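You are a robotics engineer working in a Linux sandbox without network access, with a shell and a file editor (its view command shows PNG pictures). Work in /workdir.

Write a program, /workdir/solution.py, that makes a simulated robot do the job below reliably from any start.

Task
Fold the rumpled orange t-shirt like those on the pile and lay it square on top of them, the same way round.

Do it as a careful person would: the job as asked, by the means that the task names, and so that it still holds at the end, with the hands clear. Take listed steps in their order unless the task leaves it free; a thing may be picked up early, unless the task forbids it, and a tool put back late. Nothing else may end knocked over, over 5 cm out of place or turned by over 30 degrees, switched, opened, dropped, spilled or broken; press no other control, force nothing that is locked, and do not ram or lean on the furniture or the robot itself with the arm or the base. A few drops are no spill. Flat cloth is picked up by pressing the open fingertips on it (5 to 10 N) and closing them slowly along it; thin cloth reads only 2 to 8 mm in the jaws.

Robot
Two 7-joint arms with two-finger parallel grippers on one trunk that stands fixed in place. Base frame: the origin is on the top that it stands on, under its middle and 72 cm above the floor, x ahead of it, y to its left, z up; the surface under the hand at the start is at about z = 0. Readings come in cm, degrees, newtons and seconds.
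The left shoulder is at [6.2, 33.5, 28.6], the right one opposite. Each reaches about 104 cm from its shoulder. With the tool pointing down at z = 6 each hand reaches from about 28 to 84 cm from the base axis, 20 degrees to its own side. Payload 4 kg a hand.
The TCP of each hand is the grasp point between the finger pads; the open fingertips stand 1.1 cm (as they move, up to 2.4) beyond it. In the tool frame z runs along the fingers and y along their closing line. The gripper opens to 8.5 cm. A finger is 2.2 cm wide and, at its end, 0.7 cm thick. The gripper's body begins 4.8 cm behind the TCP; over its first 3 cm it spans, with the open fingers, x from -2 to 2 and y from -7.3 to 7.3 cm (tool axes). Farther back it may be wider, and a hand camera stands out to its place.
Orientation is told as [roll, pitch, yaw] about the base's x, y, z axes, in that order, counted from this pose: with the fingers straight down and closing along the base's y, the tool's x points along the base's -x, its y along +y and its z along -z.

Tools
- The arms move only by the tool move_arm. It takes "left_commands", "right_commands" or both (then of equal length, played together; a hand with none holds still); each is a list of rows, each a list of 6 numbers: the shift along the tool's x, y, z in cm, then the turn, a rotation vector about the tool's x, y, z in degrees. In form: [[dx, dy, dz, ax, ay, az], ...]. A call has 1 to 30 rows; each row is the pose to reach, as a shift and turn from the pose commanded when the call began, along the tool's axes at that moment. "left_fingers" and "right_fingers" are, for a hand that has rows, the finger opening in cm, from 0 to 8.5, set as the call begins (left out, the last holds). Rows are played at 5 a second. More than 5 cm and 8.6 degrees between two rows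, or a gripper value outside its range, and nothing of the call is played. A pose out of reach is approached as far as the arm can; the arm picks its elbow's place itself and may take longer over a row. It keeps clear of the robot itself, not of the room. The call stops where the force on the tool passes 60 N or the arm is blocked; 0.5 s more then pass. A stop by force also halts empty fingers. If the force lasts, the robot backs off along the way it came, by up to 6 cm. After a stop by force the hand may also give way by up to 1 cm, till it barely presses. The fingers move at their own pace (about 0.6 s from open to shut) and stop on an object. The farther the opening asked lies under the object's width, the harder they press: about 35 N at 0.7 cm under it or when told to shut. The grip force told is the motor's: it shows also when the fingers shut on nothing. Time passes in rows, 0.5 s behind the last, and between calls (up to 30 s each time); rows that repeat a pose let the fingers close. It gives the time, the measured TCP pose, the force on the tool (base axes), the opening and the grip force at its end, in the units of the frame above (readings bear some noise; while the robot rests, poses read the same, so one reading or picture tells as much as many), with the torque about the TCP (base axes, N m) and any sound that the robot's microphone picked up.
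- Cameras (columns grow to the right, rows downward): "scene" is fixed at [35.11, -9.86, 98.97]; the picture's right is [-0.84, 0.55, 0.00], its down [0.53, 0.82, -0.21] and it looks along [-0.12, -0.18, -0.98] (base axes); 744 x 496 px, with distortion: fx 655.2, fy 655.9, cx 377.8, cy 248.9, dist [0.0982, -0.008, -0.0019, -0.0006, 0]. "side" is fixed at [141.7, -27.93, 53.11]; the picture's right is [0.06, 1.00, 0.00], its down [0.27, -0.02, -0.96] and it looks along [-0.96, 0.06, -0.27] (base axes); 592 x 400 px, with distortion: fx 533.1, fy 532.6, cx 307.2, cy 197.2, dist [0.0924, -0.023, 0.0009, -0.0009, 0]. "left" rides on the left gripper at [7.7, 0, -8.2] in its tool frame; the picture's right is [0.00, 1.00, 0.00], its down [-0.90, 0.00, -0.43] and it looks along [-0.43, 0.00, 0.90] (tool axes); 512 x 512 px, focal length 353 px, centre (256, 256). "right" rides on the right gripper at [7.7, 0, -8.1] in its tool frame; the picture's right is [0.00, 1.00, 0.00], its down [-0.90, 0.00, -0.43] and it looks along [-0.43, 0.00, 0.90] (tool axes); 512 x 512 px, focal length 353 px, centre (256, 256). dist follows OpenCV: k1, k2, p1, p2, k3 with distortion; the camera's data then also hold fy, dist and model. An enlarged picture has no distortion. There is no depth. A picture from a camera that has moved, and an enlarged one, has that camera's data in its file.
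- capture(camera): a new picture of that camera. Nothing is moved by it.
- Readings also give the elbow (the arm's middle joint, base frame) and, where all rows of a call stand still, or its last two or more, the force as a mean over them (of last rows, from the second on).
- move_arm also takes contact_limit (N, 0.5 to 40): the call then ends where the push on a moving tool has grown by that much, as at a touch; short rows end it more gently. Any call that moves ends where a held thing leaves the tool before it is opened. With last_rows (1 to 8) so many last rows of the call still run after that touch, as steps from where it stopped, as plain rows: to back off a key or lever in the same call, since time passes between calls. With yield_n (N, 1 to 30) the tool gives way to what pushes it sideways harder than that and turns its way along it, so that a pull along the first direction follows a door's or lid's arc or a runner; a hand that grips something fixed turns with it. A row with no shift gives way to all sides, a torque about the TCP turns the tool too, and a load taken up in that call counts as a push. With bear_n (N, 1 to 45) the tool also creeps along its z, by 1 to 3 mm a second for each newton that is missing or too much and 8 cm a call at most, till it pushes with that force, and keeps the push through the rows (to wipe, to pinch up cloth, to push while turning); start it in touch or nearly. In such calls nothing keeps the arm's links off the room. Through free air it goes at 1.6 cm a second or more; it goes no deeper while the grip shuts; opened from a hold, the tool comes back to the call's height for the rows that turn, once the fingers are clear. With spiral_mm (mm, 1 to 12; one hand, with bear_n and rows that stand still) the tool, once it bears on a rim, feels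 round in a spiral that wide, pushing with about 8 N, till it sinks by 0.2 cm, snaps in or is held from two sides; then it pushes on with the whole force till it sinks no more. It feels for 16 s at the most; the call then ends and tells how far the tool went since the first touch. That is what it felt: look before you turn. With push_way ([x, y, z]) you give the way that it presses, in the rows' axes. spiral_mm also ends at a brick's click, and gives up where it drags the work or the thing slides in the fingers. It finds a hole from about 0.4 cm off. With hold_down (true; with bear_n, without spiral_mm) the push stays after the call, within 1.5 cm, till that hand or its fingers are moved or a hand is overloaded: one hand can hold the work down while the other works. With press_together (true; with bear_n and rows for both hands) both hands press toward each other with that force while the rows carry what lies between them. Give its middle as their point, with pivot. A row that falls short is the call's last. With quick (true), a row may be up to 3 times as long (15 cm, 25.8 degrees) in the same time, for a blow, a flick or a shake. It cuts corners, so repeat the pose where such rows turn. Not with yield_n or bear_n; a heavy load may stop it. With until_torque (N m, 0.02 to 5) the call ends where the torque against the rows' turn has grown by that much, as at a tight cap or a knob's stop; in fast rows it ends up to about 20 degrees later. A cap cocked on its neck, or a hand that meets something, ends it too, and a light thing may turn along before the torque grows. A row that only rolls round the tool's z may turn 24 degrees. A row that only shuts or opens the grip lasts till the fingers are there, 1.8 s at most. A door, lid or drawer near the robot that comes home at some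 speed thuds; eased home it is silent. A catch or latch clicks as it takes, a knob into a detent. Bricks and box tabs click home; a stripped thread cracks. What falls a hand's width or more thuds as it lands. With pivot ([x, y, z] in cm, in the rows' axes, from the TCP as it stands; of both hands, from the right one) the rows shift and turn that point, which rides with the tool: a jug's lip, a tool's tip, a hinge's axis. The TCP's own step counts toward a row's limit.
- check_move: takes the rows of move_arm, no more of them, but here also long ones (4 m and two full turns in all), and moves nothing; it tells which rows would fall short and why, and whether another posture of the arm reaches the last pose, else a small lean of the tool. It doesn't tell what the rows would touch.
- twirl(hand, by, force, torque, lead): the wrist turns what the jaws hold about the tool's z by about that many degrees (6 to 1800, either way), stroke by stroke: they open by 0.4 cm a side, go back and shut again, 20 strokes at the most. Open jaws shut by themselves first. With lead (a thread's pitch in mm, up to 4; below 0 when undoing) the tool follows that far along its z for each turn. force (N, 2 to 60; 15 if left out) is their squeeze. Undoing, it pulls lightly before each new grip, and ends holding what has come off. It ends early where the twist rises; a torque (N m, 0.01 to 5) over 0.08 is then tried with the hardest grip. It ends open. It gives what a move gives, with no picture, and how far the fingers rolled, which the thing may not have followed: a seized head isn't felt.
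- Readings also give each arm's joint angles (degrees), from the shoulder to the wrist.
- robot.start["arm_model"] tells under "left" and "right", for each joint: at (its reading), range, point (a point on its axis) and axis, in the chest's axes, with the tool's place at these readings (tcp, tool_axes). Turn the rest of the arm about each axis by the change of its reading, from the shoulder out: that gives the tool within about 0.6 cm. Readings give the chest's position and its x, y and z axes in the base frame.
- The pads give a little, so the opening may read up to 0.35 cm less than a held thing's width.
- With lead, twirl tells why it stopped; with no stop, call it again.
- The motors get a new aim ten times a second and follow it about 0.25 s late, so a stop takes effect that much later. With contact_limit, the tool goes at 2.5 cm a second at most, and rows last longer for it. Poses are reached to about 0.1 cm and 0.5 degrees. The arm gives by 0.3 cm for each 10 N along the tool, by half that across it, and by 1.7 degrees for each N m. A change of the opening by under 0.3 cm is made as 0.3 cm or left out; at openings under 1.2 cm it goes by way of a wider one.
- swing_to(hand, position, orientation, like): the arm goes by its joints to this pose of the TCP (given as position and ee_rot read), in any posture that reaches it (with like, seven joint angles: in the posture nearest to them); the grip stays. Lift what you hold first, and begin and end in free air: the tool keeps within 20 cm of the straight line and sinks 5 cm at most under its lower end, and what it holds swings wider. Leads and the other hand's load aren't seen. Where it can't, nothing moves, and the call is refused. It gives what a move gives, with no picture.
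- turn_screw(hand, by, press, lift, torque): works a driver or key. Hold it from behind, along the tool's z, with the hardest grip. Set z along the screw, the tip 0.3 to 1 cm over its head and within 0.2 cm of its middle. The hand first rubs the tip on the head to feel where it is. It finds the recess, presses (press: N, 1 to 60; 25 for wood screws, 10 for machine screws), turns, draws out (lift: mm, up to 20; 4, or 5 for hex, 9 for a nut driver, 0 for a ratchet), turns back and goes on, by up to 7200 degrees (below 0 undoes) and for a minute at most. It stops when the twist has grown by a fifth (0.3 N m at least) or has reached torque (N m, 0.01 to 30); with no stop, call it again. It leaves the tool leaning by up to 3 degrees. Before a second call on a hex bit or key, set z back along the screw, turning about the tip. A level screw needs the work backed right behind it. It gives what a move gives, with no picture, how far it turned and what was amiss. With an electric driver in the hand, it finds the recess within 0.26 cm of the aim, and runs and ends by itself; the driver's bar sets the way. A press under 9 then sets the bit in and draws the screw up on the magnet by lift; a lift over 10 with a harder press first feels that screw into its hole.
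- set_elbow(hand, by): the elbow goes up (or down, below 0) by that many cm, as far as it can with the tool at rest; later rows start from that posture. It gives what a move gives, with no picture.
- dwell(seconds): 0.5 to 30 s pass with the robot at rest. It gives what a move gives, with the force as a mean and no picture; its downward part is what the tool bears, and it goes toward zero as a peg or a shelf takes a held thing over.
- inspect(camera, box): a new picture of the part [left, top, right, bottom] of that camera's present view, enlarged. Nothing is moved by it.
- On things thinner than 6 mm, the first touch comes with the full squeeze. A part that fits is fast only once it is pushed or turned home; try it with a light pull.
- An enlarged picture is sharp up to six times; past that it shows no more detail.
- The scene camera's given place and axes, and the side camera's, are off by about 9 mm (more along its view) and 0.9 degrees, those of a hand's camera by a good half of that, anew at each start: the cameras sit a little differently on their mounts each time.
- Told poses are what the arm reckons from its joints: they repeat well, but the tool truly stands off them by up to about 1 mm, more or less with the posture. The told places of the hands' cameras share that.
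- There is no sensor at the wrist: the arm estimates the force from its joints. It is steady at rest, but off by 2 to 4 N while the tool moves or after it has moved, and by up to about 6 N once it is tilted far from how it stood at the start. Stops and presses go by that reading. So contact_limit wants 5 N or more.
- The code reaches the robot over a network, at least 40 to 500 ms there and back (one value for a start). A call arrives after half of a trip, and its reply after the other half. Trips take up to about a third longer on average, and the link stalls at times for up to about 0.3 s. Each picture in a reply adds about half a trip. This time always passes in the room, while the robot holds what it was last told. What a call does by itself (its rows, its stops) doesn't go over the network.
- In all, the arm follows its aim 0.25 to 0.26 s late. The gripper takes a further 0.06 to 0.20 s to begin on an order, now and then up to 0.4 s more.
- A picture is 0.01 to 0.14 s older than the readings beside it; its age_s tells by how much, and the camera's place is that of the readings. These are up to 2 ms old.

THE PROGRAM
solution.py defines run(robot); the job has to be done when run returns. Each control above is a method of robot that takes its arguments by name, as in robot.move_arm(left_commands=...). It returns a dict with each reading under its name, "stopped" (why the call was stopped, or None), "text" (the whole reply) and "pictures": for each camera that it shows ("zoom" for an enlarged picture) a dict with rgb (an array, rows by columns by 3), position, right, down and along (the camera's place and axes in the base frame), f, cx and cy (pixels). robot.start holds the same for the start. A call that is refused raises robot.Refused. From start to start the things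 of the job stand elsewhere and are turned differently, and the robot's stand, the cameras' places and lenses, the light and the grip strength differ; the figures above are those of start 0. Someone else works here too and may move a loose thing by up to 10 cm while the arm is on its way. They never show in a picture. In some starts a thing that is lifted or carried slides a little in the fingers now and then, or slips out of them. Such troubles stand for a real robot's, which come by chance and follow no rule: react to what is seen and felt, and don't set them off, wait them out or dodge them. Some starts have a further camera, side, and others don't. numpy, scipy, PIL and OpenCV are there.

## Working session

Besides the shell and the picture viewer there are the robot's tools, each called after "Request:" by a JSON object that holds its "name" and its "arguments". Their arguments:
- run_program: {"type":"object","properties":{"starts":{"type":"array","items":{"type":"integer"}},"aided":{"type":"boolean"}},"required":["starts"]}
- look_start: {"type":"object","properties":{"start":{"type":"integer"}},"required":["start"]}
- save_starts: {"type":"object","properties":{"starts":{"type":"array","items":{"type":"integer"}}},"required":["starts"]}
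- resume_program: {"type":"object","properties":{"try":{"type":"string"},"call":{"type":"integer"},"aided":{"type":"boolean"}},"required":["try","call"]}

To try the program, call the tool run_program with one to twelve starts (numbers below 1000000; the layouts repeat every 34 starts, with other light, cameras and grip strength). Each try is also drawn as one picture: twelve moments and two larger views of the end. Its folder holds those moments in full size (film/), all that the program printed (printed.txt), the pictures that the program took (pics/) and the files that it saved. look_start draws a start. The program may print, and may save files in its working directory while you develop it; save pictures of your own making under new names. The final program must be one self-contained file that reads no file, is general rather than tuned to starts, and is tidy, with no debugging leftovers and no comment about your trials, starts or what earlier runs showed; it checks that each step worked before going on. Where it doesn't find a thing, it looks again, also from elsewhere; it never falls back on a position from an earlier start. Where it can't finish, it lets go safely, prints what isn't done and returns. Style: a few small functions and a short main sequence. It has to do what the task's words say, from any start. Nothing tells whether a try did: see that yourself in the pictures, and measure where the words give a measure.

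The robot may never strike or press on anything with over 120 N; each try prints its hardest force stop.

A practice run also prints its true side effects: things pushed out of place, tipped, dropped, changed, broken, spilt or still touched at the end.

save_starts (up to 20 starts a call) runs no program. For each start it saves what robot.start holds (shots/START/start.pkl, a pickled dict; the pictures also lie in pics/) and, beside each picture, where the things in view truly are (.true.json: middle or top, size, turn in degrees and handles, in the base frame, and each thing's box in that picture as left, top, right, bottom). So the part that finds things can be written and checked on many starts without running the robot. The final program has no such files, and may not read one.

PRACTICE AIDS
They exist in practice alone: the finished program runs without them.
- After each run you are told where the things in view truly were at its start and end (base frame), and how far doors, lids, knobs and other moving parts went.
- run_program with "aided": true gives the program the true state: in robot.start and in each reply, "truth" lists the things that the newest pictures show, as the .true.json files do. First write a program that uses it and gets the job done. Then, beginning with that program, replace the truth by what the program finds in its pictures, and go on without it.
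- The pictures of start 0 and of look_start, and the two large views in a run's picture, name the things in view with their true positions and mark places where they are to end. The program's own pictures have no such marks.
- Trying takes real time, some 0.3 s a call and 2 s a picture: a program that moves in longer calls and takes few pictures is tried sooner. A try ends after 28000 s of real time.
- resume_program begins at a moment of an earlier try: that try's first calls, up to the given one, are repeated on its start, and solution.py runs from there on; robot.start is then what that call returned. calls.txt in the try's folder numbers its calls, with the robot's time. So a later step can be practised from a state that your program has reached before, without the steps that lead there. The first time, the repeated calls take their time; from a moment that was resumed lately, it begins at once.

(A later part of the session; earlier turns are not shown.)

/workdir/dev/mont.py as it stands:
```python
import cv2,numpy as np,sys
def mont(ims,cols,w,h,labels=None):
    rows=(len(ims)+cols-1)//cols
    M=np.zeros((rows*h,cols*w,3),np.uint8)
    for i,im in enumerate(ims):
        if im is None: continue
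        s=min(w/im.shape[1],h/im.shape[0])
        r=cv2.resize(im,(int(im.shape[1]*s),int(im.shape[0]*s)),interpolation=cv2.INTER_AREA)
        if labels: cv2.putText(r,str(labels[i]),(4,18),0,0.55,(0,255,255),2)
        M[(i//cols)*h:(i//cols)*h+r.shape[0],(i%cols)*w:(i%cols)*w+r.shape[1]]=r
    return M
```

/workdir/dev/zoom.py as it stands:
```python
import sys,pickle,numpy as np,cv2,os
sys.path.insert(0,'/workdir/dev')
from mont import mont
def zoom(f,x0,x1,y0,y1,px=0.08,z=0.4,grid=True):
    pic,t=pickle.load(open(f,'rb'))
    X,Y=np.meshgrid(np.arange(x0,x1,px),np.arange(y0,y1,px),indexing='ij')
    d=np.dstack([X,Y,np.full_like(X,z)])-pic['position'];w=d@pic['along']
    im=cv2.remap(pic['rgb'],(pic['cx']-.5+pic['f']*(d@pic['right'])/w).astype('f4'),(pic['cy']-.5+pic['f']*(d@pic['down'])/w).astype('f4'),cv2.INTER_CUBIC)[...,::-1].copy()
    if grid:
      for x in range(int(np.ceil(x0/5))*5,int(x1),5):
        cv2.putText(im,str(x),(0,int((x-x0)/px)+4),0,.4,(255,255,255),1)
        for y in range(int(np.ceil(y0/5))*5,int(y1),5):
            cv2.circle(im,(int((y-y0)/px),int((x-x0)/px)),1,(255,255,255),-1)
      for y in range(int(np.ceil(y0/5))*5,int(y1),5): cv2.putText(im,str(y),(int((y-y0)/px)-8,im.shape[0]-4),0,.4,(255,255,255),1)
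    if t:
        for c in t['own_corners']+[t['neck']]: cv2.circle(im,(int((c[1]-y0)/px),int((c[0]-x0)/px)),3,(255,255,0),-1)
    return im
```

View /workdir/dev/v.png

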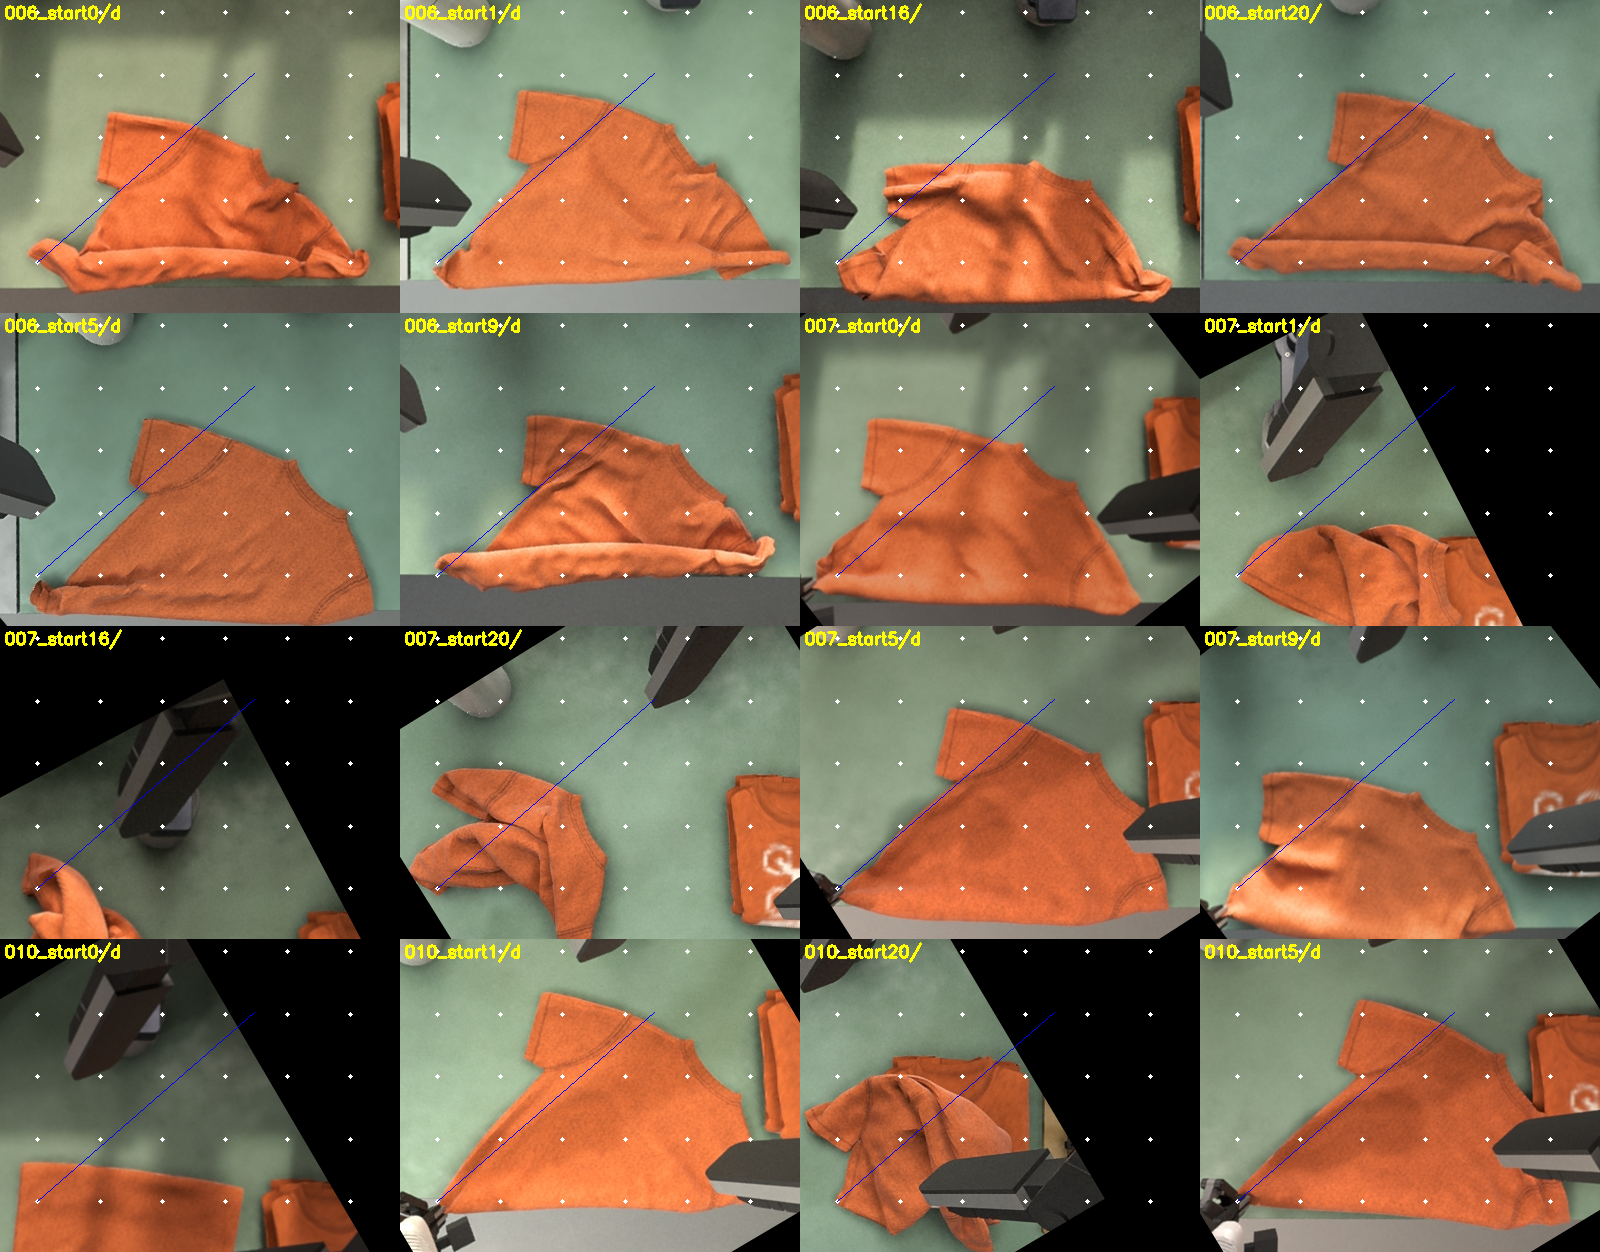

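```bash
cd /workdir; cat dev/lib2.py
```

```text
import numpy as np, cv2, time, pickle, os
from scipy.spatial.transform import Rotation as Rot
HANDS=('left','right')
BASE={'left':np.array([6.,33.]),'right':np.array([6.,-33.])}
DOWN=np.diag([-1.,1,-1])
LOG=open('log.txt','a',buffering=1)
def log(*a): print(*a,file=LOG)
np.set_printoptions(precision=1,suppress=True,linewidth=160)
norm=np.linalg.norm
class Trouble(Exception): pass
def unit(v): v=np.asarray(v,float); return v/max(norm(v),1e-9)
def ang(v): return np.degrees(np.arctan2(v[1],v[0]))
def dirv(a): return np.array([np.cos(np.radians(a)),np.sin(np.radians(a))])
def perp(v): return np.array([-v[1],v[0]])
def wrap(a,period=360): return (a+period/2)%period-period/2
def azimuth(h,p): return ang(np.asarray(p[:2])-BASE[h])
def up(z): return np.array([0,0,z,0,0,0])
def rotation(pose):
    """pose = x y z yaw lean_x lean_y (the way the fingers lean, degrees)"""
    return Rot.from_rotvec([pose[5],-pose[4],0],degrees=True).as_matrix()@Rot.from_euler('z',pose[3],degrees=True).as_matrix()@DOWN
def reachable(h,pose,way=None):
    pose=np.r_[pose,0,0][:6].astype(float)
    out=dirv(azimuth(h,pose))
    more=np.arange(-70,70,.25)
    leans=pose[4:]+more[:,None]*(out if way is None else way)
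    t=np.radians(norm(leans,axis=1))+1e-9
    tool=np.c_[leans*(np.sin(t)/np.degrees(t))[:,None],-np.cos(t)]
    wrist=pose[:3]-31*tool-np.r_[BASE[h],28.6]
    r,d=norm(wrist[:,:2],axis=1),norm(wrist,axis=1)
    rise=np.arctan2(wrist[:,2],r)-np.arccos(np.clip((d*d+31.4**2-42.1**2)/(2*d*31.4),-1,1))
    fore=np.c_[wrist[:,:2]*(np.cos(rise)/r)[:,None],np.sin(rise)]
    bend=np.degrees(np.arccos(np.clip((fore*tool).sum(1),-1,1)))
    bad=np.maximum(0,d-70)+np.maximum(0,26.5-d)+np.maximum(0,bend-108)+np.maximum(0,12-wrist[:,:2]@out)
    pose[4:]=leans[np.argmin(30*bad+np.abs(more))]
    return pose
def yaw_for(h,p,closing,near=None):
    mid=180+azimuth(h,p) if near is None else near
    return mid+wrap(closing-90-mid,180)
class Bot:
    def __init__(s,robot):
        s.r=robot; s.pose={}; s.truths=[]
        s.take(robot.start if 'left_position' in robot.start else robot.dwell(seconds=.5))
    def take(s,reply):
        s.last=reply
        for h in HANDS:
            R=Rot.from_euler('xyz',reply[h+'_ee_rot'],degrees=True).as_matrix()@DOWN
            z=R[:,2]; lean=unit(z[:2])*np.degrees(np.arccos(np.clip(-z[2],-1,1)))
            flat=Rot.from_rotvec([lean[1],-lean[0],0],degrees=True).as_matrix().T@R@DOWN
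            p=np.array(reply[h+'_position']); mid=180+azimuth(h,p)
            s.pose[h]=np.r_[p,mid+wrap(ang(flat[:2,0])-mid),lean]
        return reply
    def move(s,paths,fingers=None,step=4.5,hold=0,**kw):
        """paths: hand -> list of poses (equal counts)"""
        P={h:[s.pose[h]]+[np.r_[p,0,0][:6] for p in ps] for h,ps in paths.items()}
        rows={h:[] for h in P}
        for k in range(len(next(iter(paths.values())))):
            n=1
            while True:
                seg={h:[P[h][0] if not rows[h] else rows[h][-1]]+[reachable(h,P[h][k]+(P[h][k+1]-P[h][k])*i/n) for i in range(1,n+1)] for h in P}
                D=np.concatenate([np.diff(v,axis=0) for v in seg.values()])
                over=max(norm(D[:,:3],axis=1).max()/step,norm(D[:,3:],axis=1).max()/8)
                if over<=1 or n>90: break
                n=max(n+1,int(n*min(over,1.3)))
            for h in P: rows[h]+=seg[h][1:]
        for h in P: rows[h]+=[rows[h][-1]]*hold
        while next(iter(rows.values())):
            n=min(30,len(next(iter(rows.values()))))
            while max(norm(r[3:]-s.pose[h][3:]) for h in P for r in rows[h][:n])>150: n-=1
            a={}
            for h in P:
                R=rotation(s.pose[h])
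                a[h+'_commands']=[[*map(float,R.T@(r[:3]-s.pose[h][:3])),*map(float,Rot.from_matrix(R.T@rotation(r)).as_rotvec(degrees=True))] for r in rows[h][:n]]
                if fingers and h in fingers: a[h+'_fingers']=fingers[h]
            t0=time.time(); c0=s.last['clock']
            s.take(s.r.move_arm(**a,**kw))
            short=False
            for h in P:
                err=norm(s.pose[h][:3]-rows[h][n-1][:3]); short|=err>2 and 'bear_n' not in kw
                log('  mv',h[0],s.pose[h],'err %.2f'%err,'F',s.last[h+'_ft_force'],'w',s.last[h+'_width'],'n',n,'t %.1f(+%.1f)'%(s.last['clock'],s.last['clock']-c0),'real %.0f'%(time.time()-t0),(s.last['stopped'] or '')[:70],np.array(s.last[h+'_joint angles']).astype(int))
                rows[h]=rows[h][n:]
            if s.last['stopped'] or short:
                log('SHORT',s.last['stopped'],[l for l in s.last['text'].split('\n') if ':' not in l or 'short' in l or 'row' in l])
                raise Trouble('move')
    def home(s):
        for h,sg in(('right',-1),('left',1)):
            try: s.take(s.r.swing_to(hand=h,position=[45,25*sg,35],orientation=[0,0,180],like=[10,13,0,88,0,80,-12]))
            except s.r.Refused as e: log('refused',e)
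            log('home',h,s.pose[h],s.last[h+'_joint angles'],s.last['clock'])
    def shot(s,h):
        r=s.r.capture(camera=h); s.truths=r.get('truth',[]); return r['pictures'][h]
    def snap(s,name,*cams):
        for c in cams: cv2.imwrite(f'{name}_{c}.png',s.shot(c)['rgb'][...,::-1])
    def side(s,name,y=-10,z=15,half=110):
        p=s.r.start['pictures'].get('side') if 'pictures' in s.r.start else None
        r=s.r.inspect(camera='side',box=[150,100,450,330]); cv2.imwrite(f'{name}_side.png',r['pictures']['zoom']['rgb'][...,::-1])
    def truth(s):
        for t in s.truths:
            if t['name']=='orange t-shirt': return t
def look_pose(h,xy,height=60):
    a=azimuth(h,xy); d=dirv(a)
    return np.r_[np.asarray(xy)-3.4*d,height-10.7,180+a,25.5*d]
def park(h): return [30,62 if h=='left' else -64,42,180+(50 if h=='left' else -52),0,0]
PX=0.2; X0,Y0,NX,NY=-5,-65,400,600
def to_px(p): p=np.asarray(p,float); return np.stack([(p[...,1]-Y0)/PX,(p[...,0]-X0)/PX],-1)
def to_cm(q): q=np.asarray(q,float); return np.stack([q[...,1]*PX+X0,q[...,0]*PX+Y0],-1)
def project(pic,P):
    d=P-pic['position']; w=np.maximum(d@pic['along'],1e-3)
    return pic['cx']+pic['f']*(d@pic['right'])/w,pic['cy']+pic['f']*(d@pic['down'])/w
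def ortho(pic,z=0.4):
    g=to_cm(np.stack(np.meshgrid(np.arange(NY),np.arange(NX)),-1))
    u,v=project(pic,np.dstack([g,np.full(g.shape[:2],z)]))
    return cv2.remap(pic['rgb'],u.astype('f4')-.5,v.astype('f4')-.5,cv2.INTER_LINEAR)
def orange(img):
    r,g,b=np.moveaxis(cv2.GaussianBlur(img,(0,0),.8).astype(float),2,0)
    return ((r>1.5*g+3)&(r>1.8*b)).astype('u1')
def blobs(mask,least=60):
    cs,_=cv2.findContours(cv2.morphologyEx(mask,cv2.MORPH_OPEN,np.ones((3,3))),cv2.RETR_EXTERNAL,cv2.CHAIN_APPROX_NONE)
    return [to_cm(c[:,0]) for c in cs if cv2.contourArea(c)*PX*PX>least]
def fill(outline):
    m=np.zeros((NX,NY),'u1'); cv2.fillPoly(m,[np.round(to_px(outline)).astype('i4')],1); return m
def save(b,pic,name,marks=()):
    im=ortho(pic)[...,::-1].copy(); t=b.truth()
    if t:
        for k,c in enumerate(t['own_corners']+[t['neck']]): cv2.putText(im,'HHSSN'[k]+str(k),tuple(to_px(c[:2]).astype(int)),0,.45,(255,255,0),1); cv2.circle(im,tuple(to_px(c[:2]).astype(int)),2,(255,255,0),-1)
        log(name,t['own_corners'],t['neck'],t['lies_open'],t['top_z'])
    for m in marks: cv2.circle(im,tuple(to_px(m[:2]).astype(int)),4,(255,0,0),1)
    cv2.imwrite(name+'.png',im); pickle.dump((pic,t),open(name+'.pkl','wb'))
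def pinch(b,spots,w=4.,force=7,top=3.2,hover=12):
    """spots: hand -> (xy, closing angle)"""
    at={}
    for h,(p,c) in spots.items():
        yaw=yaw_for(h,p,c); at[h]=reachable(h,np.r_[p[:2],2,yaw],dirv(yaw))-up(2)
    b.move({h:[a+up(hover),a+up(top)] for h,a in at.items()},fingers={h:w for h in at})
    b.move({h:[b.pose[h]] for h in at},hold=3,bear_n=force)
    b.move({h:[b.pose[h]+up(z) for z in (.05,.1,.15,.18)] for h in at},fingers={h:0 for h in at})
def let_go(b,hands,w=5,rise=10):
    b.move({h:[b.pose[h]+up(z) for z in (.05,.1,.15,rise)] for h in hands},fingers={h:w for h in hands})
def view(b,name,c,h='left',H=58):
    o='right' if h=='left' else 'left'
    b.move({o:[park(o)],h:[look_pose(h,c,H)]},fingers={'left':8.5,'right':8.5})
    pic=b.shot(h); save(b,pic,name)
    return pic
def try_number(): return int(os.path.basename(os.getcwd()).split('_')[0])

def nearest_blob(pic,p,hide=None):
    m=orange(ortho(pic))
    if hide is not None: m[hide>0]=0
    return min(blobs(m),key=lambda o:norm(o-p,axis=1).min())
def inward(o,tip,d=2.0):
    g=to_cm(np.argwhere(fill(o))[:,::-1]); g=g[norm(g-tip,axis=1)<5]
    u=unit(g.mean(0)-tip); return tip+d*u,ang(u)
def table_edge(pic,y):
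    im=ortho(pic,0).astype(float); j=int(to_px([0,y])[0]); im=im[:,j-60:j+60]
    green=np.median(im[...,1]/(im[...,0]+im[...,2]+1),axis=1); seen=np.median(im.sum(2),axis=1)>0
    k=np.arange(200,NX-8); drop=np.where(seen[k+7],np.minimum(green[k-4],green[k-7])-np.maximum(green[k+4],green[k+7]),-1)*(green[k+4]>.4)
    return X0+PX*np.mean(k[drop>.8*drop.max()])
def carry(b,way,**kw):
    """way: list of (left xyz, right xyz); the hands turn with the line between them"""
    was=ang(b.pose['left'][:2]-b.pose['right'][:2]); paths={h:[] for h in HANDS}
    for pair in way:
        turn=wrap(ang(np.subtract(*pair)[:2])-was)
        for h,p in zip(HANDS,pair):
            lean=b.pose[h][4:]
            paths[h].append(np.r_[p,b.pose[h][3]+turn,norm(lean)*dirv(ang(lean)+turn)])
    b.move(paths,**kw)
def span(b): return norm(b.pose['left'][:3]-b.pose['right'][:3])
def pinch(b,spots,w=3.,force=9,top=3.6,hover=12):
    """spots: hand -> (xy, closing angle)"""
    at={}
    for h,(p,c) in spots.items():
        yaw=yaw_for(h,p,c); at[h]=reachable(h,np.r_[p[:2],2,yaw],dirv(yaw))-up(2)
    b.move({h:[a+up(hover),a+up(top)] for h,a in at.items()},fingers={h:w for h in at})
    b.move({h:[b.pose[h]] for h in at},hold=8,bear_n=force)
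    b.move({h:[b.pose[h]] for h in at},hold=2,bear_n=force,fingers={h:0 for h in at})
def peek(b,name,P,size=22,cam='side'):
    if not hasattr(b,'cams'): b.cams={}
    if cam not in b.cams: b.cams[cam]=b.shot(cam)
    c=b.cams[cam]; P=np.array(P,float); u,v=project(c,P); r=c['f']*size/norm(P-c['position']); H,W=c['rgb'].shape[:2]
    box=[int(max(0,u-r)),int(max(0,v-r)),int(min(W,u+r)),int(min(H,v+r))]
    if box[2]-box[0]>20 and box[3]-box[1]>20: cv2.imwrite(f'{name}_{cam}.png',b.r.inspect(camera=cam,box=box)['pictures']['zoom']['rgb'][...,::-1])
def held(b):
    for h in HANDS:
        if b.last[h+'_width']<.1: raise Trouble('empty '+h)
def stereo(b,name,c,h='left',H=42,base=14):
    pics=[]; p=look_pose(h,c,H); d=np.r_[perp(dirv(p[3])),0,0,0,0]
    for k in (-.5,.5,0):
        b.move({h:[p+k*base*d]},fingers={h:8.5},hold=1); pics.append(b.shot(h))
    save(b,pics[-1],name); pickle.dump(pics,open(name+'.st','wb'))
```

```bash
cd /workdir; cat dev/full_010.py; echo ------; cat solution.py; echo -----; ls runs | tail -30; ls dev
```

```text
import sys,os
sys.path.insert(0,'/workdir/dev')
from lib2 import *
def held(b):
    for h in HANDS:
        if b.last[h+'_width']<.1: raise Trouble('empty '+h)
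def job(b):
    b.home()
    b.move({'left':[look_pose('left',[33,25],50)],'right':[look_pose('right',[34,-18],50)]})
    pl=b.shot('left'); save(b,pl,'a_pile'); pr=b.shot('right')
    pile=max(blobs(orange(ortho(pl,4))),key=lambda o:o[:,1].mean() if len(o)>350 else -99)
    py=(pile[:,1].min()+pile[:,1].max())/2; px=pile[:,0].min()+12.2
    xe=table_edge(pr,-18); log('pile',px,py,'xe',xe)
    hide=cv2.dilate(fill(cv2.convexHull(pile.astype('f4'))[:,0]),np.ones((19,19)))
    heap=nearest_blob(pr,[28,-16],hide); c=heap.mean(0)
    tip=heap[np.argmax(norm(heap-c,axis=1))]
    p,a=inward(heap,tip,2.5); save(b,pr,'b_heap',[p])
    b.move({'right':[park('right')]})
    pinch(b,{'left':(p,a+90)},top=3.4)
    yl=b.pose['left'][3]; xl=35
    b.move({'left':[[*p,25,yl],[xl,-16,58,yl],[xl,-10,50,yl],[xl,29,31,yl]]})
    b.move({'right':[look_pose('right',[xl,-14],42)]})
    pic=b.shot('right'); bl=nearest_blob(pic,[xl,0],hide)
    tip=bl[np.argmax(norm(bl-b.pose['left'][:2],axis=1))]; p,a=inward(bl,tip)
    save(b,pic,'c_tail',[p])
    pinch(b,{'right':(p,a+90)},w=3); held(b)
    log('span',span(b)); s=50
    carry(b,[([36,22,38],[36,-20,18])]+[([x,-28+s,z+dz],[x,-28,z]) for x,z,dz in((18,38,0),(20,28,0),(44,8,3),(49,5,4))])
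    let_go(b,['left'])
    b.move({'left':[look_pose('left',[30,-7],50)]},fingers={'left':8.5})
    pic=b.shot('left'); bl=nearest_blob(pic,[35,-10],hide); tip=bl[np.argmin(bl@[1,.5])]; p,a=inward(bl,tip,2.5)
    save(b,pic,'d_diag',[p])
    edge=ang(p-b.pose['right'][:2])
    pinch(b,{'left':(p,edge+90)},w=3); held(b)
    gap=span(b); log('gap',gap)
    y0=py-16; yh=y0-44
    def both(x,z,dx,dz): return [x+dx,yh+np.sqrt((gap+1)**2-dx*dx-dz*dz),z+dz],[x,yh,z]
    mid=([28,-8,30],[46,-28,16])
    carry(b,[mid,both(28,44,0,12),both(17,42,0,13),both(19,32,0,12),both(46,7,5,8),both(52,4,9,0)])
    let_go(b,HANDS)
    view(b,'e_flat',[36,y0-22])
    t=b.truth(); H0=np.array(t['own_corners'][0][:2]); N=np.array(t['neck'][:2])
    u=dirv(ang(N-H0)+18.6); v=-perp(u)
    H=H0+4.2*v+2.3*u; S=N-10.5*v-3*u
    pinch(b,{'left':(S,ang(S-H)+90),'right':(H,ang(S-H)+90)},w=3); held(b)
    L=span(b); log('L',L); ys=y0-4; xn=min(xe-24,29)
    def both(x,z,t=2,dz=0): return [x,ys+t/2,z+dz],[x,ys-np.sqrt((L+t)**2-dz*dz)+t/2,z]
    carry(b,[both(34,14,1),both(50,41),both(xe+5,30)]); b.snap('f1','left','right','side')
    carry(b,[both(xe+5,9),both(xe-2,4.5),both(xn+5,4),both(xn+1,3.2,.6)]); b.snap('f2','left','right')
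    let_go(b,HANDS,w=3)
    view(b,'f_one',[xn+13,y0-22])
    xf=xn+21
    pinch(b,{'left':([xf,ys],0),'right':([xf,ys-L+.5],0)},w=3); held(b)
    L-=.5
    carry(b,[both(xf-4,7,1,2),both(xf-15,12,1.5,8),both(xf-17,10,1.5,9),both(xf-6,4.5,1.5,1),both(xf-.8,3.2,.6)]); b.snap('g1','left','right')
    let_go(b,HANDS,w=3)
    view(b,'g_two',[xn+11,y0-22])
    ym=ys+3-22.7
    pinch(b,{'left':([xn+18.7,ym],90),'right':([xn+2.3,ym],90)},w=3,top=3.8); held(b)
    L=span(b)+.5
    def both(x,y,z,a): d=np.r_[dirv(a),0]*L/2; return np.array([x,y,z])+d,np.array([x,y,z])-d
    carry(b,[both(xn+10.5,ym,33,0)]); b.snap('h1','left','right','side')
    carry(b,[both(xn+10,ym+(py-ym)*k,33,90*k) for k in (.33,.67)]+[both(px-13,py,33,90),both(px-13,py,29,90)]); b.snap('h2','left','right','side')
    carry(b,[both(px-2,py,22,90),both(px+6,py,13,90),both(px+10.5,py,8,90)]); b.snap('h3','left','right','side')
    let_go(b,HANDS,w=3)
    b.move({'right':[[40,-20,35,200]],'left':[look_pose('left',[px,py],45)]},fingers={'left':8.5,'right':8.5})
    save(b,b.shot('left'),'i_end'); b.snap('i','side')
def run(robot):
    b=Bot(robot)
    try: job(b)
    except Trouble as e: print('trouble',e,b.last['clock'])
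------
import sys,os
sys.path.insert(0,'/workdir/dev')
from lib2 import *
def job(b):
    V=try_number()%2
    px,py,xn=27,32.3,24.6; ym=-5.8
    if V==0: stereo(b,'g',[35,-5])
    w=[7,5.5][V]
    pinch(b,{'left':([xn+18.2,ym],90),'right':([xn+3,ym],90)},w=w,force=[10,14][V],top=3.6); held(b)
    L=span(b)+.3
    def both(x,y,z,a): d=np.r_[dirv(a),0]*L/2; return np.array([x,y,z])+d,np.array([x,y,z])-d
    carry(b,[both(xn+10.6,ym,31,0)]); peek(b,'h1',[35,ym,20]); b.snap('h1','left')
    carry(b,[both(xn+8,ym+(py-ym)*k,31,90*k) for k in (.33,.67)]+[both(px-11,py,31,90),both(px-11,py,26,90)])
    carry(b,[both(px-2,py,21,90),both(px+6,py,12,90),both(px+12-w/2,py,8,90)]); b.snap('h3','left','right')
    let_go(b,HANDS,w=3)
    b.move({'right':[[40,-20,35,200]],'left':[look_pose('left',[px,py],45)]},fingers={'left':8.5,'right':8.5})
    stereo(b,'i_end',[px,py])
def run(robot):
    b=Bot(robot)
    try: job(b)
    except Trouble as e: print('trouble',e,b.last['clock'])
-----
005_start1
005_start13
005_start20
005_start27
005_start3
005_start6
005_start9
006_start0
006_start1
006_start16
006_start20
006_start5
006_start9
007_start0
007_start1
007_start16
007_start20
007_start5
007_start9
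008_start5
009_start5
010_start0
010_start1
010_start16
010_start20
010_start5
010_start9
011_start1
012_start1
013_start1
__pycache__
full_010.py
hm.py
kin.py
lay.py
lib0.py
lib1.py
lib2.py
log.txt
m.py
mont.py
r.py
sc0.png
sc1.png
sc2.png
side.png
v.png
v1.png
v2.png
v3.png
vs.py
z.py
zoom.py
```

```bash
cd /workdir; cat dev/r.py; cat dev/z.py; cat dev/m.py; cat dev/hm.py; ls runs/010_start1; ls runs/006_start1 runs/007_start1 runs/012_start1 runs/005_start1
```

```text
#!/usr/bin/env python3
# r.py NNN [names...] : rows = starts, cols = ortho pics
import sys,glob,os,numpy as np,cv2
sys.path.insert(0,'/workdir/dev')
from mont import mont
ds=sorted(glob.glob(f'/workdir/runs/{sys.argv[1]}_start*'),key=lambda d:int(d.split('start')[-1]))
pat=sys.argv[2:] or ['*']
rows=[sorted(set(f[:-4] for p in pat for f in glob.glob(f'{d}/{p}.pkl'))) for d in ds]
n=max(map(len,rows)); w=min(420,1900//n); ims=[];names=[]
for d,r in zip(ds,rows):
    for k in range(n):
        if k<len(r): ims.append(cv2.imread(r[k]+'.png')[30:370,60:560]); names.append(d.split('start')[-1]+' '+os.path.basename(r[k]))
        else: ims.append(np.zeros((34,50,3),'u1')); names.append('')
cv2.imwrite('/workdir/dev/v.png',mont(ims,n,w,int(w*.68),names))
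#!/usr/bin/env python3
import sys; sys.path.insert(0,'/workdir/dev')
from zoom import *
# z.py out cols px x0 x1 y0 y1 z files
out=sys.argv[1];cols=int(sys.argv[2]);px,x0,x1,y0,y1,z=map(float,sys.argv[3:9]);fs=sys.argv[9:]
ims=[zoom(f,x0,x1,y0,y1,px,z) for f in fs]
cv2.imwrite(out,mont(ims,cols,ims[0].shape[1],ims[0].shape[0],[f.replace('runs/','').replace('start','s')[:-4] for f in fs]))
#!/usr/bin/env python3
import sys,glob,os
sys.path.insert(0,'/workdir/dev')
from mont import *
out=sys.argv[1];cols=int(sys.argv[2]);w=int(sys.argv[3]);fs=sys.argv[4:]
ims=[cv2.imread(f) for f in fs]
h=max(int(w*i.shape[0]/i.shape[1]) for i in ims)
cv2.imwrite(out,mont(ims,cols,w,h,[os.path.basename(f)[:-4] for f in fs]))
#!/usr/bin/env python3
import sys,pickle,numpy as np,cv2
sys.path.insert(0,'/workdir/dev')
from mont import mont
def warp(pic,X,Y,z):
    d=np.dstack([X,Y,np.zeros_like(X)+z])-pic['position'];w=d@pic['along']
    return cv2.remap(pic['rgb'],(pic['cx']-.5+pic['f']*(d@pic['right'])/w).astype('f4'),(pic['cy']-.5+pic['f']*(d@pic['down'])/w).astype('f4'),cv2.INTER_LINEAR).astype('f4')
def height(pics,X,Y,zs):
    cost=[]
    for z in zs:
        I=[warp(p,X,Y,z).sum(2) for p in pics]
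        I=[cv2.GaussianBlur(i,(0,0),1)-cv2.GaussianBlur(i,(0,0),6) for i in I]
        I=[i/np.sqrt(cv2.GaussianBlur(i*i,(0,0),4)+4) for i in I]
        cost.append(cv2.GaussianBlur(np.std(I,axis=0),(0,0),4))
    return cv2.medianBlur(zs[np.argmin(cost,0)].astype('f4'),5)
def show(f,half=(19,19),px=.1):
    pics=pickle.load(open(f,'rb')); p=pics[-1]; c=p['position']-p['along']*p['position'][2]/p['along'][2]; c=np.round(c)
    X,Y=np.meshgrid(np.arange(c[0]-half[0],c[0]+half[0],px),np.arange(c[1]-half[1],c[1]+half[1],px),indexing='ij')
    Z=height(pics,X,Y,np.arange(-.6,9,.15)); im=warp(p,X,Y,cv2.GaussianBlur(Z,(0,0),3))[...,::-1].astype('u1').copy()
    col=cv2.applyColorMap(np.clip(Z/9*255,0,255).astype('u1'),cv2.COLORMAP_TURBO)
    for i in range(15,Z.shape[0],35):
        for j in range(15,Z.shape[1],35): cv2.putText(col,'%.1f'%Z[i,j],(j-12,i+4),0,.35,(255,255,255) if Z[i,j]<2 else (0,0,0),1)
    for x in range(int(X.min()//5+1)*5,int(X.max()),5):
        cv2.putText(im,str(x),(0,int((x-X.min())/px)+4),0,.4,(255,255,255),1)
        for y in range(int(Y.min()//5+1)*5,int(Y.max()),5):
            cv2.circle(im,(int((y-Y.min())/px),int((x-X.min())/px)),1,(255,255,255),-1); cv2.putText(im,str(y),(int((y-Y.min())/px)-8,im.shape[0]-4),0,.4,(255,255,255),1)
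    return np.hstack([im,col])
if __name__=='__main__':
    ims=[show(f) for f in sys.argv[3:]]; k=min(1.3,1900/int(sys.argv[2])/ims[0].shape[1])
    cv2.imwrite(sys.argv[1],mont(ims,int(sys.argv[2]),int(ims[0].shape[1]*k),int(ims[0].shape[0]*k),[f.replace('runs/','') for f in sys.argv[3:]]))
a_pile.pkl
a_pile.png
b_heap.pkl
b_heap.png
c_tail.pkl
c_tail.png
calls.txt
d_diag.pkl
d_diag.png
e_flat.pkl
e_flat.png
f1_left.png
f1_right.png
f1_side.png
f2_left.png
f2_right.png
f_one.pkl
f_one.png
film
film.png
g1_left.png
g1_right.png
g_two.pkl
g_two.png
h1_left.png
h1_right.png
h1_side.png
h2_left.png
h2_right.png
h2_side.png
h3_left.png
h3_right.png
h3_side.png
i_end.pkl
i_end.png
i_side.png
log.txt
pics
printed.txt
solution.py
runs/005_start1:
calls.txt
film
film.png
log.txt
pics
printed.txt
solution.py

runs/006_start1:
a_pile.pkl
a_pile.png
b_heap.pkl
b_heap.png
c_tail0.pkl
c_tail0.png
c_tail1.pkl
c_tail1.png
calls.txt
d_diag.pkl
d_diag.png
film
film.png
log.txt
pics
printed.txt
solution.py

runs/007_start1:
a_pile.pkl
a_pile.png
b_heap.pkl
b_heap.png
c_tail.pkl
c_tail.png
calls.txt
d_diag.pkl
d_diag.png
e_flat.pkl
e_flat.png
f_flat.pkl
f_flat.png
film
film.png
log.txt
pics
printed.txt
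solution.py

runs/012_start1:
calls.txt
film
film.png
g.pkl
g.png
g.st
h1_left.png
h1_side.png
h3_left.png
h3_right.png
i_end.pkl
i_end.png
i_end.st
log.txt
pics
printed.txt
solution.py
```

```bash
cd /workdir; python3 dev/m.py dev/v.png 3 600 runs/010_start1/{a_pile,b_heap,c_tail,d_diag,e_flat,f_one,g_two,i_end}.png
```

```text
(no output)
```

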